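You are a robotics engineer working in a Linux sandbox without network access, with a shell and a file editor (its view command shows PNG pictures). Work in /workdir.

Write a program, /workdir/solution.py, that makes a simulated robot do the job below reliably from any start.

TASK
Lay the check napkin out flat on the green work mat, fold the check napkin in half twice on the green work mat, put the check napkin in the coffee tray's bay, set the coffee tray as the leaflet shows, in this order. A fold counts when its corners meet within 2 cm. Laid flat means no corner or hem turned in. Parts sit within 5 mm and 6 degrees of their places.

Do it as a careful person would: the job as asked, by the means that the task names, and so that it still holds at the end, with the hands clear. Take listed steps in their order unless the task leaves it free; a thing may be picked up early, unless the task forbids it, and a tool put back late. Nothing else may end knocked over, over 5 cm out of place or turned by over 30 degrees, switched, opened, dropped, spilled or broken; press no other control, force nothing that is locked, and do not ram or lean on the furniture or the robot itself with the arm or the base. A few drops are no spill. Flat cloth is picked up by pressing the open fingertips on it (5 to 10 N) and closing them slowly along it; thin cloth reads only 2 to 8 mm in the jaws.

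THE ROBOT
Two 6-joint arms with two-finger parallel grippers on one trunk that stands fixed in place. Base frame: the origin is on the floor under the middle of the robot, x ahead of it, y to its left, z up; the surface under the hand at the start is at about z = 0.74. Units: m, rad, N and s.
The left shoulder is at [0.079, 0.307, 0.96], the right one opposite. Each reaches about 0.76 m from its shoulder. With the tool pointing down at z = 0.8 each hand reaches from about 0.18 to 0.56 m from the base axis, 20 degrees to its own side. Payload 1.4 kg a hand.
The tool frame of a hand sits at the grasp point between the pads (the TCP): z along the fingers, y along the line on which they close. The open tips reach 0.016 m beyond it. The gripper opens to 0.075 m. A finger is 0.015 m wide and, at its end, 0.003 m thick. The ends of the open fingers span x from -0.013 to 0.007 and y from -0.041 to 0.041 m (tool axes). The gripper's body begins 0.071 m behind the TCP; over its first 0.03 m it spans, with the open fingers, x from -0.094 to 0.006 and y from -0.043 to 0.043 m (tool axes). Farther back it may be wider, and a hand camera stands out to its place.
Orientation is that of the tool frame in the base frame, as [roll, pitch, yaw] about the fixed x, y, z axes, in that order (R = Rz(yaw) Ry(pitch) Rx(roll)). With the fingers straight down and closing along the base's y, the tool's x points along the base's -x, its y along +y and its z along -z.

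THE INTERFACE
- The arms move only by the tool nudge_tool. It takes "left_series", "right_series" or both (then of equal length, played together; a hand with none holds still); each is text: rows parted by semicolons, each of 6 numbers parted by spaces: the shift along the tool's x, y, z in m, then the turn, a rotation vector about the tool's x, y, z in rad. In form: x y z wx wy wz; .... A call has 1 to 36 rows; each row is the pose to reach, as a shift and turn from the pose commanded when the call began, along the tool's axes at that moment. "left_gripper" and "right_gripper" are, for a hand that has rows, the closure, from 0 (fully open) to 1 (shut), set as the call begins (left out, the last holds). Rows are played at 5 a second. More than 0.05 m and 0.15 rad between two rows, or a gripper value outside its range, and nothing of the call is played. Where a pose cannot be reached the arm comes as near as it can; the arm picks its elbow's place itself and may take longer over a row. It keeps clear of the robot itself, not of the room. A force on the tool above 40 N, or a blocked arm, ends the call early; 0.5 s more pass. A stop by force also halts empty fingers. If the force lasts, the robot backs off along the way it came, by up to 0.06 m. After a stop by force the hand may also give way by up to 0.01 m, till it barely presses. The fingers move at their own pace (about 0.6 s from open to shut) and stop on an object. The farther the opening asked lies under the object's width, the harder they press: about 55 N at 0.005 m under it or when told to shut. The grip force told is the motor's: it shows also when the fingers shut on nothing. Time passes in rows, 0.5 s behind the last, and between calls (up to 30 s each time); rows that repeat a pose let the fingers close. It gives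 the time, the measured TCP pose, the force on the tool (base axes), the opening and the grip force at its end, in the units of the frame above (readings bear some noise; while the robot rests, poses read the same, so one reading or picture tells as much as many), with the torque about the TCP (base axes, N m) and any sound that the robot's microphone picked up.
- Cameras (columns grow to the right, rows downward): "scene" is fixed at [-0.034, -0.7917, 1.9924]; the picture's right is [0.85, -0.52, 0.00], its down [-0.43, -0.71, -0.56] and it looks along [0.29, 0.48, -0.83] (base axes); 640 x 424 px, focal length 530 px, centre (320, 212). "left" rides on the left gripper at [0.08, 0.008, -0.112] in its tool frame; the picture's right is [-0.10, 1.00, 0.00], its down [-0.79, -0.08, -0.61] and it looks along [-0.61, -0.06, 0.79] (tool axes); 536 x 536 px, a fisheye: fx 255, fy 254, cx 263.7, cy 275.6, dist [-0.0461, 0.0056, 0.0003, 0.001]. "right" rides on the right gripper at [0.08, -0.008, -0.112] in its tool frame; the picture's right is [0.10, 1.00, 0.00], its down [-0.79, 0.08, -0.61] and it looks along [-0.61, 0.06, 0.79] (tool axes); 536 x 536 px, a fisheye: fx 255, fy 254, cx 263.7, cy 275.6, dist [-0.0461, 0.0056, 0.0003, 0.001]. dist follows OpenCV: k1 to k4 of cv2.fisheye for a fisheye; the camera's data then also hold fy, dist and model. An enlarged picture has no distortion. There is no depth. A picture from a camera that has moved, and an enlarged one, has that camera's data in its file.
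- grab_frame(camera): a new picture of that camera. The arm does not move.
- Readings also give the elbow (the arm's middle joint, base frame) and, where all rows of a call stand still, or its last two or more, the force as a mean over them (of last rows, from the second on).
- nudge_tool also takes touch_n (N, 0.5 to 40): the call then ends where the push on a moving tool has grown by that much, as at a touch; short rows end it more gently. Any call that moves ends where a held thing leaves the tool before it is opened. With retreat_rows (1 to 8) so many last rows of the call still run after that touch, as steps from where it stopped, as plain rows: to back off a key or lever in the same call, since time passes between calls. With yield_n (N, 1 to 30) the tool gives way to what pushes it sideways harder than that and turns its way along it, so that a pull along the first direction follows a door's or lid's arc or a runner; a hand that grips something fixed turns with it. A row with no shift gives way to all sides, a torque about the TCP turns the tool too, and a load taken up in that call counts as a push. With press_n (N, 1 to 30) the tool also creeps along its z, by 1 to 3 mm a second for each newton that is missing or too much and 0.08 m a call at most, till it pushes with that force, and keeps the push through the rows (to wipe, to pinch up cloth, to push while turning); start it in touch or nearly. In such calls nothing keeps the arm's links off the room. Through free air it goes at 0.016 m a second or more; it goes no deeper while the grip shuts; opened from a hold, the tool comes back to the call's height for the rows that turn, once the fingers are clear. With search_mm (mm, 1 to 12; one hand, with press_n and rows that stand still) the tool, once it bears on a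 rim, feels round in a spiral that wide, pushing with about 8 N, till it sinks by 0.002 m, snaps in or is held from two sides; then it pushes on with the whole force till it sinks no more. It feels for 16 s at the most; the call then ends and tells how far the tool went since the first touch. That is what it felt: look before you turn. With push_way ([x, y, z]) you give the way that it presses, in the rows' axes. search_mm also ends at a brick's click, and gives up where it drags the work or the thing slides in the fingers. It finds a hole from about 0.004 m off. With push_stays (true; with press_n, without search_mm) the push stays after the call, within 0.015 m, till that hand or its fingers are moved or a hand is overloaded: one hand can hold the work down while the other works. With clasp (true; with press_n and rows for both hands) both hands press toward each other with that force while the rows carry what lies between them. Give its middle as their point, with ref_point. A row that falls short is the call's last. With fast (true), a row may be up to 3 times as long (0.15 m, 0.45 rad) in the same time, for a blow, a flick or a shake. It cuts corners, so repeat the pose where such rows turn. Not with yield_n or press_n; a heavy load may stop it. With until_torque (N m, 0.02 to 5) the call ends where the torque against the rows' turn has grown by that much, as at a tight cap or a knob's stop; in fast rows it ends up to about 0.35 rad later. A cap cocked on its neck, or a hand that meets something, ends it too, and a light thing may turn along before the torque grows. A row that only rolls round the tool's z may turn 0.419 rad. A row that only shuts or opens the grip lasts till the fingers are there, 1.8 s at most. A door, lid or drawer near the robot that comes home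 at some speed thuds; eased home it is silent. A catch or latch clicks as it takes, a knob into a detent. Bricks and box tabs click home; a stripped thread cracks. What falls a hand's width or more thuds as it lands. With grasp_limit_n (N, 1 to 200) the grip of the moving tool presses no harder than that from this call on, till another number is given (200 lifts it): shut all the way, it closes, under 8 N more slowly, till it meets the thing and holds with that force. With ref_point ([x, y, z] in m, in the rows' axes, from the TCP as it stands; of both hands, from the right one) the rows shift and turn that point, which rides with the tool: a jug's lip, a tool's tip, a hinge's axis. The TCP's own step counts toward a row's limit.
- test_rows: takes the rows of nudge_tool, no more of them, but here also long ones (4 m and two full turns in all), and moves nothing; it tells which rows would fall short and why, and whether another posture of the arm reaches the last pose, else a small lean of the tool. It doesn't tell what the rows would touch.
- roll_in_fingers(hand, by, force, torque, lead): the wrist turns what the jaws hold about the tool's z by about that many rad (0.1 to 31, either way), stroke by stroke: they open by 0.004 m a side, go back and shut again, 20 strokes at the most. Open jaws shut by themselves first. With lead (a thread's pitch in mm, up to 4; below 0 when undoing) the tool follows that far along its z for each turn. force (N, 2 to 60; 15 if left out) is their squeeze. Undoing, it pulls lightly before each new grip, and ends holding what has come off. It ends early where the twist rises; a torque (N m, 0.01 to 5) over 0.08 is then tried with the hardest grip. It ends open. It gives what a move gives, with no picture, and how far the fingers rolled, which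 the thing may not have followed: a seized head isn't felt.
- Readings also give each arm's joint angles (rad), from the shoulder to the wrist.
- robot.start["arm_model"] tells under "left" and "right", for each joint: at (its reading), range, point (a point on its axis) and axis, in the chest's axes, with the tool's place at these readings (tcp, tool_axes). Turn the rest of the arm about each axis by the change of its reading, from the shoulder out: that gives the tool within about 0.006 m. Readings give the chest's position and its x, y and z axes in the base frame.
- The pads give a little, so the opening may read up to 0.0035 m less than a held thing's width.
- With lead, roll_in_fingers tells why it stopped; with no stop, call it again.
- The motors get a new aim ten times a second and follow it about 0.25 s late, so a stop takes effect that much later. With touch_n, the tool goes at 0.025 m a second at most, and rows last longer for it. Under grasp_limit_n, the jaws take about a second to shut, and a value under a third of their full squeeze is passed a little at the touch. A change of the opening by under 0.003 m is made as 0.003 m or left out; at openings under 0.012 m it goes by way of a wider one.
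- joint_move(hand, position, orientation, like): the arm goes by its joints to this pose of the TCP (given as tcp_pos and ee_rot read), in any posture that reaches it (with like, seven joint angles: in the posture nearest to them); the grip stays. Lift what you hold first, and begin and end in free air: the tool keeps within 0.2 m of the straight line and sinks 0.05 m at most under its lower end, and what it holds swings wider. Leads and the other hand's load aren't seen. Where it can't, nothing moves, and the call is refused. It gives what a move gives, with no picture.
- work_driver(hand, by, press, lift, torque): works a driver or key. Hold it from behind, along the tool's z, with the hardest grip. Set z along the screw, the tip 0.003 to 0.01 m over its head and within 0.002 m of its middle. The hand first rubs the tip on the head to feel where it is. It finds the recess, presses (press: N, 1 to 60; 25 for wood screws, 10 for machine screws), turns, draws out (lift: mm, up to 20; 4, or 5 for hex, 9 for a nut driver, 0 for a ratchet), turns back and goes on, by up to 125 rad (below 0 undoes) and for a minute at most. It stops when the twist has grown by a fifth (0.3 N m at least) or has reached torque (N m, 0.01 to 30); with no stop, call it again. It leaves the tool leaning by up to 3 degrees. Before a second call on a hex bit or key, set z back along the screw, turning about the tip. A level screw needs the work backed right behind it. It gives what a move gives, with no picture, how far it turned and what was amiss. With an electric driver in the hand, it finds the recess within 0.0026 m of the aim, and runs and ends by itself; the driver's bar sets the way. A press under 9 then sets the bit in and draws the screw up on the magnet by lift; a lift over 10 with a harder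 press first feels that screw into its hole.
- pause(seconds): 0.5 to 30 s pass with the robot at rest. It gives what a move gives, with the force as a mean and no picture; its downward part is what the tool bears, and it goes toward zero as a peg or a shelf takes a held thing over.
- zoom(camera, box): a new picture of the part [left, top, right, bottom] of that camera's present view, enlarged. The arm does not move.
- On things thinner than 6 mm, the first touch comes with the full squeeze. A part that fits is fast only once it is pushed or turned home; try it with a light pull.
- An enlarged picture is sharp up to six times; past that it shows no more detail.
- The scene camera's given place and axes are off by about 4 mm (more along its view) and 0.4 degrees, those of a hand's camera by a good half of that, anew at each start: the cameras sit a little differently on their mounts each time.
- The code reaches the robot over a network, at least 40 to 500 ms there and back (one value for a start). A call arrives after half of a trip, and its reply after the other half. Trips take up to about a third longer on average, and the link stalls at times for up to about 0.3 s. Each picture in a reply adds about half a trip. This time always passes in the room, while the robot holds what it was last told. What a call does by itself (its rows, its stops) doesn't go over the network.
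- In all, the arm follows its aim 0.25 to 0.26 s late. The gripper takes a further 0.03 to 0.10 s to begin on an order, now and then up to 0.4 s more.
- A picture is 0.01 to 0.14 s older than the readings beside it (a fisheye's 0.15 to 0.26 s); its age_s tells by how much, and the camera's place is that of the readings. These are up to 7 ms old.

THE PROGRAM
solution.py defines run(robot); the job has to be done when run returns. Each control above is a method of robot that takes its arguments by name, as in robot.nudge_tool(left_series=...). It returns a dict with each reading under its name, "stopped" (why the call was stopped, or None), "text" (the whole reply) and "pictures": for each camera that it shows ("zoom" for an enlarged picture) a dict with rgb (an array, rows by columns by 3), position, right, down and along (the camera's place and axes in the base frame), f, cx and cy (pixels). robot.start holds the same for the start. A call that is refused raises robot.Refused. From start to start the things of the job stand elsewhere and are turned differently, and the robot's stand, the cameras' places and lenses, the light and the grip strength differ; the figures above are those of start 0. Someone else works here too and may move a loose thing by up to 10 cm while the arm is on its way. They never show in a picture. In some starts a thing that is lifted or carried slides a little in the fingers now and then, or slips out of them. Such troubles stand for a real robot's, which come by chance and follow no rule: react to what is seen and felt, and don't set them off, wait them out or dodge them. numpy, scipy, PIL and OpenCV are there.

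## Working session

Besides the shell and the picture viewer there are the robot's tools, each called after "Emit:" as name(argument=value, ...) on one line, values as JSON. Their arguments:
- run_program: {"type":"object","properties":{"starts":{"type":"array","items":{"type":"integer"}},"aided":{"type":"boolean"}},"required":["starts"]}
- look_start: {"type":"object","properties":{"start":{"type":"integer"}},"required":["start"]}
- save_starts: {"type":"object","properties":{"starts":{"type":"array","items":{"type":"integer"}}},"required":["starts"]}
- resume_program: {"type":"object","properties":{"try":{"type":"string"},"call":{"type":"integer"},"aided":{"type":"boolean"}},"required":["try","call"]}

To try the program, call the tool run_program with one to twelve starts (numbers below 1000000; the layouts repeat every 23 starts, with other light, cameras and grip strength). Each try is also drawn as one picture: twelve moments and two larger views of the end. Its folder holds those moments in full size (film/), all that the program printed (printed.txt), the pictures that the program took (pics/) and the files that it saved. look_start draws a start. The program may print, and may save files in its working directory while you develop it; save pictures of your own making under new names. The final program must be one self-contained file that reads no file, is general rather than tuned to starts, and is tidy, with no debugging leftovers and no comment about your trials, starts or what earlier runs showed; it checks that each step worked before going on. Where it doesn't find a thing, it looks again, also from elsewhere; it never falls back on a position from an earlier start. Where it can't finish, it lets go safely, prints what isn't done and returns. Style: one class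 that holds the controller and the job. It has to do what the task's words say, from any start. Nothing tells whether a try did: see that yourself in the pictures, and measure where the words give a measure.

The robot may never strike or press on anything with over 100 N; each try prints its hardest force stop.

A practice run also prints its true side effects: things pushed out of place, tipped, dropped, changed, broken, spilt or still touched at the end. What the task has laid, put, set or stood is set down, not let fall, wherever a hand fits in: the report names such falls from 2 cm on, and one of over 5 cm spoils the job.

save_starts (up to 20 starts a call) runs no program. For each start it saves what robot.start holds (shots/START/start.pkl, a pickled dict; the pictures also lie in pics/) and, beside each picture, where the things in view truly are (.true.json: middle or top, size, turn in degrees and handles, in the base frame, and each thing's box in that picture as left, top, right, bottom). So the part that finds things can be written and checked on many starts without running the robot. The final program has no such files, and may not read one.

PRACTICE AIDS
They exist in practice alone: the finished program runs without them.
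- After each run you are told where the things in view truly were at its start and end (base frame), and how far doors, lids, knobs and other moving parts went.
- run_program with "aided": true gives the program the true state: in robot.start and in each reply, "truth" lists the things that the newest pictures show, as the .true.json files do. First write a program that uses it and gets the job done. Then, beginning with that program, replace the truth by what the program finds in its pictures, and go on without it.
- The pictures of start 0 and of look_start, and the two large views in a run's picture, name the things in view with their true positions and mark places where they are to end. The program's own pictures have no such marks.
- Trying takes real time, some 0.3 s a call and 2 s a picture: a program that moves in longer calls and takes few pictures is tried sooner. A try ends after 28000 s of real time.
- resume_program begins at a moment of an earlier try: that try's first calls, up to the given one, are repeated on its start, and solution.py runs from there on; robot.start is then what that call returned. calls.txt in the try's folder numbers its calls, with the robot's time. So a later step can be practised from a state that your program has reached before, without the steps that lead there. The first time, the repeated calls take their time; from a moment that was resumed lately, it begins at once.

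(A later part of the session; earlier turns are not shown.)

```bash
cd /workdir && cat src/d_napkin.py; sed -n 272,302p src/k_motion.py
```

```text
# ---------------------------------------------------------------- finding the napkin

def disc(radius):
    size = 2 * int(round(radius / CELL)) + 1
    return cv2.getStructuringElement(cv2.MORPH_ELLIPSE, (size, size))


def grown(mask, radius):
    """The mask grown by a radius, or shrunk where that is negative."""
    change = cv2.dilate if radius > 0 else cv2.erode
    return change(mask.astype(np.uint8), disc(abs(radius))) > 0


def blurred(image, sigma):
    return cv2.GaussianBlur(image.astype(np.float32), (0, 0), sigma / CELL)


def unhidden(view, points):
    """Which points lie in the picture and clear of the camera's own gripper."""
    pixels = project(view, points)
    free = ((pixels > 0) & (pixels < np.array(view["rgb"].shape[1::-1]) - 1)).all(-1)
    if "hand" in view:
        tip, axes = view["hand"]
        eye = (view["position"] - tip) @ axes
        rays = (points - view["position"]) @ axes
        x, y, _ = np.moveaxis(eye + rays * (-eye[2] / np.maximum(rays[..., 2:], 1e-3)), -1, 0)
        beside = np.abs(y) - view["opening"] / 2
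        past = 0.009 - x
        free &= (past < 0) | (beside > 0.006 + 0.7 * past) | ((beside < -0.004 - 0.1 * past) & (past < 0.1))
    return free


def cloth_mask(rgb, free):
    """The largest patch of red and white check on the green mat."""
    green = free & (greenness(rgb) > 0.06)
    if green.sum() < 500:
        return np.zeros_like(free)
    red, blue = (tint - np.median(tint[green]) for tint in tints(rgb))
    light = free * rgb[..., 0] / np.median(rgb[green, 0])
    spots = (red - blurred(np.clip(red, 0.25, 1), 0.008) > 0.1) & (red > 0.5) & (red + 2 * blue > 0.4)
    spots = grown(grown(spots & (light > 0.55), -0.002), 0.002)
    white = (light > 1.35) | (free & (rgb[..., 0] > 245))
    rough = grown(spots, 0.026) & (red > 0.12) & (white | ((light > 0.5) & (red > 0.3)))
    count, labels = cv2.connectedComponents(grown(grown(rough, -0.004), 0.004).astype(np.uint8))
    votes = np.bincount(labels[spots], minlength=count + 1)[1:]
    if votes.max() < 40:
        return np.zeros_like(free)
    rough = binary_fill_holes(grown(grown(rough & grown(labels == 1 + votes.argmax(), 0.008), 0.004), -0.004))
    halfway = sum(change(rgb[..., 0], disc(0.008)) for change in (cv2.erode, cv2.dilate)) / 2
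    mask = binary_fill_holes(grown(rough, -0.004) | (rough & (rgb[..., 0] > halfway)))
    return blurred(mask, 0.002) > 0.5


def within(pose, half, places):
    """Which places lie in a rectangle of these half sides."""
    return (np.abs(unplaced(pose, places)) < half).all(-1)


def weave_of(rgb, mask, places):
    """A complex field: its angle is four times the weave's heading, its size tells how plain
    the check is there (near one where the cloth lies flat)."""
    weight = blurred(mask, 0.016) + 1e-3
    red = tints(rgb)[0]
    red = mask * (red - blurred(mask * red, 0.016) / weight)
    headings = np.arange(0, 180, 7.5)
    phases = [2 * np.pi / CHECK * places @ way(heading) for heading in headings]
    waves = np.array([np.hypot(blurred(red * np.cos(p), 0.016), blurred(red * np.sin(p), 0.016)) for p in phases])
    pairs = waves[:12] * waves[12:]
    field = np.tensordot(np.exp(4j * np.radians(headings[:12])), pairs, 1)
    return field / (0.55 * blurred(red ** 2, 0.016) * weight + 1e-6)


def read_napkin(view, middle, off_limits, half=0.29):
    """What a view shows of the napkin round a place, or None. Off_limits lists rectangles."""
    places = grid(middle, half, CELL)
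    rgb = from_above(view, places, TABLE + 0.002)
    free = unhidden(view, at_height(places, TABLE))
    for pose, sides in off_limits:
        free &= ~within(pose, sides, places)
    mask = cloth_mask(rgb, free) & free
    contours = cv2.findContours(mask.astype(np.uint8), cv2.RETR_EXTERNAL, cv2.CHAIN_APPROX_NONE)[0]
    if mask.sum() * CELL ** 2 < 0.003:
        return None
    cells = max(contours, key=len)[:, 0, ::-1]
    free[[0, -1]] = free[:, [0, -1]] = False
    return {"places": places, "rgb": rgb, "free": free, "mask": mask, "outline": places[tuple(cells.T)],
            "cut": grown(~free, 0.004)[tuple(cells.T)], "middle": places[mask].mean(0),
            "area": mask.sum() * (CELL / NAPKIN) ** 2, "weave": weave_of(rgb, mask, places),
            "depth": cv2.distanceTransform(mask.astype(np.uint8), cv2.DIST_L2, 5) * CELL - CELL / 2}


def looked_up(napkin, name, places):
    """The values of one of the napkin's maps at places."""
    cells = np.rint((places - napkin["places"][0, 0]) / CELL).astype(int)
    return napkin[name][tuple(np.moveaxis(np.clip(cells, 0, len(napkin["mask"]) - 1), -1, 0))]


def pinchable(napkin, places, heading):
    """At which places both fingertips of a hand with this heading come down on the cloth."""
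    feet = placed(np.r_[0, 0, heading], list(product((-0.006, 0.01), (-PINCH / 2, PINCH / 2))))
    return looked_up(napkin, "depth", places[:, None] + feet).min(1) > 0.005


def weave_heading(napkin):
    """The heading of the napkin's threads that lies nearest to zero."""
    return np.degrees(np.angle(napkin["weave"][napkin["mask"]].mean())) / 4


def best_turn(napkin):
    """The turn after which the two neatest opposite hems lie at the sides, and the worst one near."""
    heading = weave_heading(napkin)
    band = np.array(list(product(np.linspace(0.12, 0.16, 9), np.linspace(-0.16, 0.16, 33))))
    neat = {}
    for side in (0, 90, 180, 270):
        places = placed(np.r_[napkin["middle"], heading + side], band)
        plain = (looked_up(napkin, "weave", places) * np.exp(-4j * np.radians(heading))).real
        neat[side] = np.mean(looked_up(napkin, "mask", places) * (0.5 + np.minimum(plain, 0.5)))
    merits = {turn: neat[(90 - turn) % 360] + neat[(270 - turn) % 360] + 0.3 * (neat[-turn % 360] - neat[(180 - turn) % 360])
              for turn in (0, 90, -90) if abs(turn - heading) < 110}
    return max(merits, key=merits.get) - heading


def tips_of(napkin):
    """The outline's outer vertices, anticlockwise."""
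    hull = cv2.convexHull(napkin["outline"].astype(np.float32))
    return cv2.approxPolyDP(hull, 0.007, True)[:, 0].astype(float)


def hems_of(napkin):
    """Stretches of the outline along which the cloth lies flat with its weave running that way.
    Gives the worth of each and, near its two ends, a place to pinch and the hem's heading there;
    the cloth lies to the left of that heading."""
    hems, outline = [], napkin["outline"]
    for start, end in permutations(tips_of(napkin), 2):
        span, along = length(end - start), unit(end - start)
        inward = along @ about_z(-90)[:2, :2]
        ahead, deep = (outline - start) @ along, (outline - start) @ inward
        if not 0.6 * NAPKIN < span < 1.15 * NAPKIN or deep.min() < -0.04:
            continue
        run = np.arange(0, span, CELL)
        line = start + run[:, None] * along
        depths = np.arange(-0.042, 0.04, CELL / 2)
        inset = depths[looked_up(napkin, "mask", line[:, None] + depths[:, None] * inward).argmax(1)]
        edge = line + np.convolve(np.pad(inset, 10, "edge"), np.full(21, 1 / 21), "valid")[:, None] * inward
        headings = heading_of(np.gradient(edge, axis=0))
        weave = looked_up(napkin, "weave", edge + 0.02 * inward) * np.exp(-4j * np.radians(headings))
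        fit = (weave / np.maximum(np.abs(weave), 0.6)).real - 0.04 * np.maximum(np.abs(wrap(headings - heading_of(along))) - 12, 0)
        # The sides that meet the hem tell where its corners are, even if these are turned in.
        first, last = (2 * outermost(ahead[deep < 0.045]) - outermost(ahead[deep < 0.09]) for outermost in (np.min, np.max))
        wanted = np.array([min(first, 0) + STUB, max(last, span) - STUB])
        ends = np.where((run > 0.02) & (run < span - 0.02), np.minimum(fit, 0.5) - 15 * np.abs(run - wanted[:, None]), -9).argmax(1)
        if fit[ends].min() > 0 and ends[1] - ends[0] > 0.16 / CELL:
            reach = run[ends[1]] - run[ends[0]] - np.abs(run[ends] - wanted).sum()
            worth = reach * (min(fit[ends].min(), 0.6) + np.maximum(fit, 0).mean()) / 1.6
            hems.append((worth, [(edge[i] + 0.008 * inward, headings[i] + np.degrees(np.angle(weave[i])) / 4) for i in ends]))
    return sorted(hems, key=lambda hem: -hem[0])


def quadrangle(napkin):
    """The four corners (anticlockwise) where the outline's sides meet, how far the cloth falls
    short of each, and how far the outline strays from its sides."""
    outline = napkin["outline"]
    corners = cv2.boxPoints(cv2.minAreaRect(outline.astype(np.float32))).astype(float)
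    corners = corners[np.argsort(heading_of(corners - corners.mean(0)))]
    for _ in range(2):
        sides = np.roll(corners, -1, 0) - corners
        normals = unit(sides) @ about_z(90)[:2, :2]
        offsets = outline[:, None] - corners
        off, run = (offsets * normals).sum(2), (offsets * unit(sides)).sum(2)
        inner = (run > 0.02) & (run < length(sides) - 0.02) & (np.abs(off).argmin(1)[:, None] == range(4))
        if inner.sum(0).min() < 8:
            return corners, np.ones(4), 1.0
        lines = np.array([cv2.fitLine(outline[own].astype(np.float32), cv2.DIST_L1, 0, 1e-4, 1e-4)[:, 0]
                          for own in inner.T], float)
        normals = lines[:, :2] @ about_z(90)[:2, :2]
        levels = (normals * lines[:, 2:]).sum(1)
        corners = np.array([np.linalg.lstsq(normals[[i - 1, i]], levels[[i - 1, i]], rcond=None)[0] for i in range(4)])
    return corners, length(outline[:, None] - corners).min(0), np.abs(off[inner]).max()


def side_middles(napkin):
    corners = quadrangle(napkin)[0]
    return (corners + np.roll(corners, 1, 0)) / 2


def halving_thread(napkin, heading):
    """Both ends, the right one first, of the thread that halves the napkin and runs about this
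    way. It is followed by the pattern, so that skew and wrinkles don't mislead."""
    places, mask = napkin["places"], napkin["mask"]
    red = tints(napkin["rgb"])[0]
    red = mask * (red - blurred(mask * red, 0.016) / (blurred(mask, 0.016) + 1e-3))
    rate = 2 * np.pi / CHECK
    across = max(way(heading + 90 + np.arange(-8, 8.1, 0.5)),
                 key=lambda direction: abs((red * np.exp(-1j * rate * places @ direction)).sum()))
    wave = red * np.exp(-1j * rate * places @ across)
    wave = (blurred(wave.real, 0.016) + 1j * blurred(wave.imag, 0.016)) / wave.sum()
    counted = {**napkin, "count": places @ across + np.angle(wave) / rate}
    outline = napkin["outline"]
    count = looked_up(counted, "count", outline)
    aside = (outline - napkin["middle"]) @ way(heading)
    ahead = (outline - napkin["middle"]) @ across
    half = np.mean([np.median(count[(np.abs(aside) < 0.09) & (side * ahead > 0)]) for side in (-1, 1)])
    return [outline[(side * aside > 0) & (np.abs(count - half) < 0.008)].mean(0) for side in (-1, 1)]


def shift_between(before, after, place, reach=0.04):
    """How far the cloth round a place lies shifted in a later reading, and the share that fits."""
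    def marks(napkin, places):
        red = tints(looked_up(napkin, "rgb", places))[0]
        mask = looked_up(napkin, "mask", places)
        return (mask * (1 + 0.25 * np.tanh((red - np.median(red[mask])) / 0.15)) if mask.any() else mask).astype(np.float32)

    small, large = grid(place, 0.19, CELL), grid(place, 0.19 + reach, CELL)
    old, new = marks(before, small), marks(after, large)
    old_free, new_free = (looked_up(n, "free", p).astype(np.float32) for n, p in ((before, small), (after, large)))
    weight = old_free * (0.06 + np.exp(-(length(small - place) / 0.07) ** 2)).astype(np.float32)
    squares, overlap, count = (cv2.matchTemplate(a * new_free, b * weight, cv2.TM_CCORR) for a, b in
                               ((new ** 2, 1), (new, old), (1, old ** 2)))
    shifts = grid((0, 0), reach, CELL)
    fit = 2 * overlap / (squares + count + 0.02 * (weight * old ** 2).sum() + 1e-6)
    merit = fit - length(shifts) ** 2 * 10
    near = np.maximum(merit - merit.max() + 0.004, 0) * (length(shifts - shifts.reshape(-1, 2)[merit.argmax()]) < 0.005)
    return np.tensordot(near, shifts, 2) / near.sum(), fit.flat[merit.argmax()]
        (score, tray), trial = max(((search_cork(t, *area), t) for t in trials), key=lambda found: found[0][0])
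        if score > 0.25:
            yield tray, trial, 0.35 if score > 0.65 else 0.55

    def sight_tray(self, view, guess=None):
        """Find the cork insert in a view and add that to the calibration. Tells whether it was found."""
        camera = view["camera"]
        known = camera == "scene" or any(seen["camera"] == camera for seen in self.sightings)
        for tray, trial, needed in self.rough_trays(view, self.tray if guess is None and self.trays else guess, known):
            if camera == "scene":
                pivot, frame = at_height(tray, CORK_TOP), np.eye(3)
                leeway, noise = [0.002, 0.002, 0.1, 0.03, 0.03, 0.001], [1, 1, 0.008, 0.01, 0.01, 1]
            else:
                frame = trial["axes"].T @ view["mount"][1]
                pivot = trial["position"] - frame @ view["mount"][0]
                leeway, noise = [0.03 if known else 0.1] * 2 + [0.1, 0.03, 0.03, 0.015], [0.006] * 3 + [0.0012] * 3
            change, covariance, share, miss = fit_cork(trial, tray, pivot, np.array(leeway), self.set_parts(tray))
            if share > needed and miss < 0.42:
                break
        else:
            return False
        if not self.trays or (known and (length(tray[:2] - self.tray[:2]) > 0.035
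                                         or abs(tray[2] - self.tray[2]) > 8)):
            self.tray_moved = True
        if self.tray_moved:
            self.trays.append(tray)
            self.tray_moved = False
        back = about_z(tray[2]).T
        spreads, directions = np.linalg.eigh(4 * covariance + np.diag(np.square(noise)))
        self.sightings.append({
            "camera": camera, "reading": view.get("reading", (pivot, frame)), "tray": len(self.trays) - 1,
```

```bash
cd /workdir && cat e_carry.py e_carry2.py e_carry3.py e_cloth.py e_parts_exp.py
```

```text
def rel(j,tag):
    n=[x for x in (j.truth['things'] if isinstance(j.truth,dict) else j.truth or []) if x['name']=='check napkin']
    if not n: return
    C=A(n[0]['own_corners'])[j.order]; tip,axes=j.goal['right']; h=heading_of(-axes[:2,0]); R=1000*unplaced(np.r_[tip[:2],h],C)
    D=length(C[:,None]-C).max()
    j.pr('C %-8s'%tag,'side',R[:,0].round().astype(int).tolist(),'fwd',(-R[:,1]).round().astype(int).tolist(),'z',(1000*(C[:,2]-TABLE)).round().astype(int).tolist(),'D %d'%(1000*D),'top %d'%(1000*(n[0]['top_z']-TABLE)),'w',j.width('right'))
def stack_order(j,napkin):
    C=j.nap('strip'); o=np.argsort(C[:,1]); F=j.flatC
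    r=o[:2][np.argsort(F[o[:2],0])]; l=o[2:][np.argsort(-F[o[2:],0])]; j.order=np.r_[r,l]
def fold1(j,napkin):
    j.flatC=j.nap('flat'); CoffeeJob.fold_lengthwise(j,napkin)
def fold2(j,napkin):
    stack_order(j,napkin); CoffeeJob.fold_over(j,napkin)
def carry(j,napkin):
    P=j.P; z=P.get('z',0.06); off=P.get('off',0); hand='right'
    folds, hems = sorted(side_middles(napkin), key=lambda middle: middle[0])[::3]
    heading = heading_of(hems - folds) + 90
    hems=hems-off*way(heading); inward=way(heading+90)
    j.hover({hand:(hems+(PLEAT-SCOOP/2)*inward,heading,0,2.5)},SCOOP); rel(j,'before')
    grip = j.scoop(napkin, hems, inward, heading); rel(j,'scooped')
    j.travel({hand: standing(grip + [0.01, 0], z, heading)}, TABLE + z, pace=0.022); rel(j,'lifted')
    left = way(j.tray[2] + 90)
    end = placed(j.tray, [BAY-off, 0]) - (NAPKIN / 4 - PLEAT) * left
    rim = end + 0.19 * left
    turned = grip + min(length(rim - grip) / 2, 0.1) * unit(rim - grip) + [0.03, 0]
    j.move({hand: [standing(turned, z, (heading + 2 * j.tray[2]) / 3),standing(rim,z,j.tray[2])]},pace=0.022); rel(j,'turned')
    back=P.get('back',0)
    for tag,p,zz in (('on rim',end+0.11*left,z),('over',end+(z-0.02)*left,z),('down',end-back*left,0.026),('back',end,0.022))[:4 if back else 3]:
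        j.move({hand:standing(p,zz,j.tray[2])},pace=0.022); rel(j,tag)
    j.jaws({hand: 0.06}); rel(j,'open')
    j.move({hand: j.raised(hand)}); rel(j,'away')
Dev.fold_lengthwise=fold1; Dev.fold_over=fold2; Dev.put_in_bay=carry
def baylook(j,tag):
    n=j.napkin_in_bay(); j.lay4(tag)
    if n:
        im=cv2.resize(np.ascontiguousarray(n['rgb'][::-1,::-1,::-1]).astype(np.uint8),None,fx=2,fy=2); cv2.imwrite('top%03d.png'%j.nv,im)
def scoop2(j,napkin,edge,inward,heading,drop):
    hand='right'; sg=inward@way(heading+90); tilt=lambda w:sg*np.degrees(np.arcsin(drop/max(w,0.03)))
    aim=edge+(PLEAT-SCOOP/2)*inward
    j.hover({hand:(aim,heading,0,tilt(SCOOP))},SCOOP); rel(j,'before')
    place=j.refined(hand,napkin,aim); j.come_down({hand:(place,heading,0,tilt(SCOOP))}); j.snap('press')
    for w in np.linspace(SCOOP,0,5)[1:]:
        j.press_on_cloth({hand:(place+(SCOOP-w)/2*inward,heading,0,tilt(w+SCOOP/8))}); j.jaws({hand:w},grasp_limit_n=30,slips=True); j.snap('w')
        j.pr('M',w,j.reply['right_moment'],j.reply['right_contact_force'])
    j.jaws({hand:0},grasp_limit_n=200,slips=True)
    j.move({hand:j.raised(hand,TABLE+0.012)},pace=0.01,slips=True)
    return j.goal[hand][0][:2]
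def carry2(j,napkin):
    P=j.P; z=P.get('z',0.06); hand='right'
    folds, hems = sorted(side_middles(napkin), key=lambda middle: middle[0])[::3]
    heading = heading_of(hems - folds) + 90; inward=way(heading+90)
    grip = scoop2(j,napkin, hems, inward, heading,P.get('drop',0.0045)); rel(j,'scooped')
    j.travel({hand: standing(grip + [0.01, 0], z, heading)}, TABLE + z, pace=0.022); rel(j,'lifted')
    left = way(j.tray[2] + 90); H=j.tray[2]
    end = placed(j.tray, [BAY, 0]) - (NAPKIN / 4 - PLEAT) * left
    rim = end + 0.19 * left
    turned = grip + min(length(rim - grip) / 2, 0.1) * unit(rim - grip) + [0.03, 0]
    j.move({hand: [standing(turned, z, (heading + 2 * H) / 3),standing(rim,z,H),standing(end+(z-0.02)*left,z,H),standing(end,P.get('low',0.026),H,0,P.get('tilt',0))]},pace=0.022); rel(j,'down')
    j.jaws({hand: P.get('open',0.06)}); rel(j,'open'); j.snap('open')
    j.move({hand: standing(end,0.06,H)}); rel(j,'away'); j.snap('away')
    for what in P.get('iron',()):
        if what=='press':
            at=end-P.get('at',0.018)*left
            j.move({hand:standing(at,0.05,H)},opening={hand:0}); j.move({hand:standing(at,0.01,H)},pace=0.012,push={hand:-7*UP},slips=True); j.snap('pressed')
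        if what=='plough':
            pin=end+0.012*left
            def pose(w,z): return standing(pin-w/2*left,z,H,0,-np.degrees(0.002/max(w,0.02)))
            j.move({hand:pose(0.006,0.05)},opening={hand:0.006}); j.move({hand:pose(0.006,0.01)},pace=0.012,push={hand:-6*UP},slips=True)
            for w in np.linspace(0.006,0.07,6)[1:]: j.move({hand:pose(w,0.01)},pace=0.012,opening={hand:w},push={hand:-6*UP},slips=True)
            j.snap('ploughed')
        j.move({hand:j.raised(hand,TABLE+0.05)}); j.move({hand: standing(end,0.06,H)}); rel(j,what); j.snap(what)
def from_state(robot):
    import glob
    t=robot.start['clock']
    for d,v in STATES:
        l=[x for x in open(f'/workdir/runs/{d}/log.txt') if x.startswith(f'SAVED v{v} ')][0]
        if abs(float(l.split()[-1])-t+0.4)<0.6: break
    j=resumed(robot,f'/workdir/runs/{d}/state_v{v}.pkl'); j.truth=robot.start.get('truth'); j.pr('L from',d,v,t)
    return j,j.read_napkin(j.look('right'),j.napkin_at)
def rel2(j,tag):
    n=[x for x in (j.truth['things'] if isinstance(j.truth,dict) else j.truth or []) if x['name']=='check napkin']
    if not n: return
    C=A(n[0]['own_corners'])[j.order]; c=A(n[0]['centre']); h=heading_of((C.mean(0)-c)[:2]); R=1000*unplaced(np.r_[C.mean(0)[:2],h+45],C)
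    j.pr('C %-8s'%tag,'side',R[:,1].round().astype(int).tolist(),'fwd',R[:,0].round().astype(int).tolist(),'z',(1000*(C[:,2]-TABLE)).round().astype(int).tolist(),'D %d'%(1000*length(C[:,None]-C).max()),'top %d'%(1000*(n[0]['top_z']-TABLE)),'w',j.width('right'),'dir %d'%h,'open',n[0]['lies_open'])
def shot(j):
    hand='right'; j.travel({hand: j.viewpoint(hand, placed(j.tray,[BAY,0]), 0.96)},hold=1); v=j.look(hand); rel2(j,'bay')
    im=from_above(v,grid(placed(j.tray,[BAY,0]),0.15,0.001),TABLE+0.01)[::-1,::-1,::-1].astype(np.uint8).copy(); cv2.imwrite('snap999_bay.png',im[15:-15,15:-15])
def side(j,tag):
    v=j.look('scene'); p=project(v,j.pose('right')[0][None]-A([0,0,.05]))[0].astype(int)
    im=j.robot.zoom(camera='scene',box=[int(p[0]-60),int(p[1]-55),int(p[0]+60),int(p[1]+55)])['pictures']['zoom']['rgb']; j.ns=getattr(j,'ns',0)+1
    cv2.imwrite('snap%03d_z_%s.png'%(j.ns,tag),cv2.resize(im[...,::-1],(270,230),interpolation=cv2.INTER_AREA))
def carryM(j,napkin):
    P=j.P; hand='right'; j.pr('L',P); d=P.get('d',0.026)
    corners=quadrangle(napkin)[0]; k=(corners@way(135)).argmax(); M=corners[k]; heading=heading_of(corners[k-2]-M)
    grips={hand:(M+d*way(heading),heading,0)}
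    j.hover(grips,P.get('w',JAW)); rel2(j,'before'); j.pinch(napkin,grips); rel2(j,'gripped'); grip=j.goal[hand][0][:2]
    H=j.tray[2]+45; bay=placed(j.tray,[BAY,0]); L=NAPKIN/2**.5-d; end=bay-(L-NAPKIN/8**.5)*way(H)
    j.move({hand:[standing(grip+0.02*way(heading),0.09,heading),standing(grip+0.1*way(heading),0.19,heading),standing(grip+0.16*way(heading),L+0.04,heading)]},pace=0.025); rel2(j,'hung'); side(j,'hung')
    j.move({hand:standing(end+(L+0.02)*way(H),L+0.04,H)},pace=0.03,hold=2); rel2(j,'over'); j.snap('over')
    j.move({hand:[standing(end+(L-0.01)*way(H),L,H),standing(end+0.1*way(H),0.11,H)]},pace=0.025); rel2(j,'half'); side(j,'half')
    j.move({hand:[standing(end+0.03*way(H),0.05,H),standing(end,0.02,H)]},pace=0.02); rel2(j,'down'); j.snap('down')
    j.jaws({hand:JAW}); rel2(j,'open'); j.move({hand:standing(end,0.07,H)}); shot(j)
def dragM(j,napkin):
    P=j.P; hand='right'; j.pr('L',P); d=P.get('d',0.026); z=P.get('z',0.034)
    corners=quadrangle(napkin)[0]; k=(corners@way(135)).argmax(); M=corners[k]; heading=heading_of(corners[k-2]-M)
    grips={hand:(M+d*way(heading),heading,0)}
    j.hover(grips,P.get('w',JAW)); rel2(j,'before'); j.pinch(napkin,grips); rel2(j,'gripped'); grip=j.goal[hand][0][:2]; j.snap('grip')
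    H=j.tray[2]; bay=placed(j.tray,[BAY,0]); end=bay-(NAPKIN/8**.5-d)*way(H+45); R=0.135; pivot=grip+R*way(heading)
    j.move({hand:[standing(pivot-(R+0.02*s)*way(heading+s*(80-heading)),0.012+s*(z-0.012),heading+s*(80-heading)) for s in np.linspace(1/6,1,6)]},pace=0.018); rel2(j,'turned'); j.snap('turned')
    T=lambda x,y:placed(j.tray,[BAY+x,y])
    j.move({hand:standing(T(.06,.04),z,H+85)},pace=0.02); rel2(j,'on rim')
    j.move({hand:[standing(T(.03,-.045),z,H+72),standing(end+0.02*way(H+15),z,H+50),standing(end,0.018,H+45)]},pace=0.02); rel2(j,'down'); j.snap('down')
    j.jaws({hand:P.get('open',0.016)}); rel2(j,'open'); at=end+P.get('at',0.022)*way(H+45)
    j.move({hand:standing(at,0.02,H+45)},pace=0.012); j.snap('at')
    j.move({hand:standing(at,0.008,H+45)},pace=0.012,push={hand:-7*UP},slips=True)
    for w in (0.04,0.06,0.075): j.move({hand:standing(at,0.008,H+45)},opening={hand:w},push={hand:-7*UP},slips=True)
    j.snap('spread'); rel2(j,'spread')
    j.move({hand:standing(at,0.07,H+45)}); j.snap('away'); shot(j)
def wedge(j,napkin):
    P=j.P; hand='right'; j.pr('L',P); d=P.get('d',0.02); z=P.get('z',0.034)
    corner=min(j.work[1]-0.28,j.fold_at[1]-0.265); bay=A([min(j.mat_edge+0.19,0.42),corner-0.173])
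    j.slide_tray(np.r_[bay-BAY*way(-45),-44]); j.pr('L tray',j.tray,j.reply['clock'])
    H=j.tray[2]-45; bay=placed(j.tray,[BAY,0]); start=bay-0.33*way(H)
    corners=quadrangle(napkin)[0]; k=(corners@way(135)).argmax(); c=corners.mean(0); angle=(H-heading_of(corners[k]-corners[k-2]))%360
    h0=heading_of(c-j.shoulder(hand))-angle/2
    j.travel({hand:standing(c,0.04,h0)},opening={hand:JAW}); rel2(j,'before')
    j.move({hand:standing(c,0.003,h0)},pace=0.012,push={hand:-7*UP})
    j.move({hand:[standing(c+s*(start-c),0.003,h0+s*angle) for s in np.linspace(1/6,1,6)]},push={hand:-7*UP}); rel2(j,'turned')
    j.move({hand:j.raised(hand)}); j.napkin_at=start; napkin=j.find_napkin()
    corners=quadrangle(napkin)[0]; k=(corners@way(H)).argmax(); M=corners[k]; heading=heading_of(M-corners[k-2])
    grips={hand:(M-(d+0.006)*way(heading)*0-(d+0.006)*way(heading),heading,0)}
    j.hover(grips,P.get('w',0.05)); j.pinch(napkin,grips); rel2(j,'gripped'); grip=j.goal[hand][0][:2]
    end=bay+(NAPKIN/8**.5-d-0.006)*way(H)
    j.move({hand:[standing(grip+0.015*way(H),z,heading),standing(bay-0.15*way(H),z,H),standing(bay-0.05*way(H),z,H)]},pace=0.02); rel2(j,'on rim'); side(j,'rim')
    j.move({hand:[standing(end-0.02*way(H),z,H),standing(end,0.016,H)]},pace=0.02); rel2(j,'down'); j.snap('down')
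    j.jaws({hand:0.04}); rel2(j,'open'); j.move({hand:standing(end,0.06,H)}); j.snap('away'); side(j,'away')
    at=end-P.get('at',0.008)*way(H)
    j.move({hand:standing(at,0.06,H+90)},opening={hand:0.022}); j.move({hand:standing(at,0.008,H+90)},pace=0.012,push={hand:-7*UP},slips=True); j.snap('pressed')
    j.move({hand:standing(at,0.07,H+90)}); shot(j)
STATES=[('101_start48',24),('101_start44',25)]
def run(robot):
    j,n=from_state(robot); j.P=dict(snap=['right'])
    guarded(j,lambda:wedge(j,n))
def baylook(j,tag):
    n=j.napkin_in_bay(); j.lay4(tag)
    if n:
        f=j.folds_in(n); j.pr('L bay folds',f,(1000*(unplaced(j.tray,quadrangle(n)[0])-[BAY,0])).round().astype(int).tolist())
        im=cv2.resize(np.ascontiguousarray(n['rgb'][::-1,::-1,::-1]).astype(np.uint8),None,fx=2,fy=2); cv2.imwrite('top%03d.png'%j.nv,im)
def run(robot):
    j=Dev(robot); j.P={'steps':10}
    def f():
        j.survey(); j.clear_the_mat(); j.do_napkin(); baylook(j,'bay'); j.save('bay')
        j.slide_tray(j.beside); baylook(j,'beside')
    guarded(j,f)
def crude(j):
    n=j.find_napkin(); h='right'; p=n['places'][np.unravel_index(n['depth'].argmax(),n['depth'].shape)]
    st=j.stance(h,p,[(0,0),(30,5),(-30,5)]); j.travel({h:standing(p,.09,*st)},opening={h:.07}); j.press_on_cloth({h:(p,*st)}); j.jaws({h:0},grasp_limit_n=200)
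    b=placed(j.tray,[BAY+.01,0]); j.move({h:[standing(p,.3,*st),standing(b,.3,0,10),standing(b+[.03,.03],.2,0,10),standing(b+[.02,-.04],.12,0,10),standing(b,.05,0,10)]},pace=.04,slips=True); j.jaws({h:.05}); j.move({h:j.raised(h)})
def run(robot):
    j=Dev(robot)
    def f():
        j.survey(); j.clear_the_mat(); crude(j); j.save('bay')
        j.set_the_tray()
        for z,b,t in((.98,.1,0),(.98,.02,30)): j.travel({'left':j.viewpoint('left',j.cork_middle(),z,b,t)},hold=1); j.sight_tray(j.look('left'))
        j.slide_tray(j.aside); j.slide_tray(j.home); j.withdraw()
    guarded(j,f)
```

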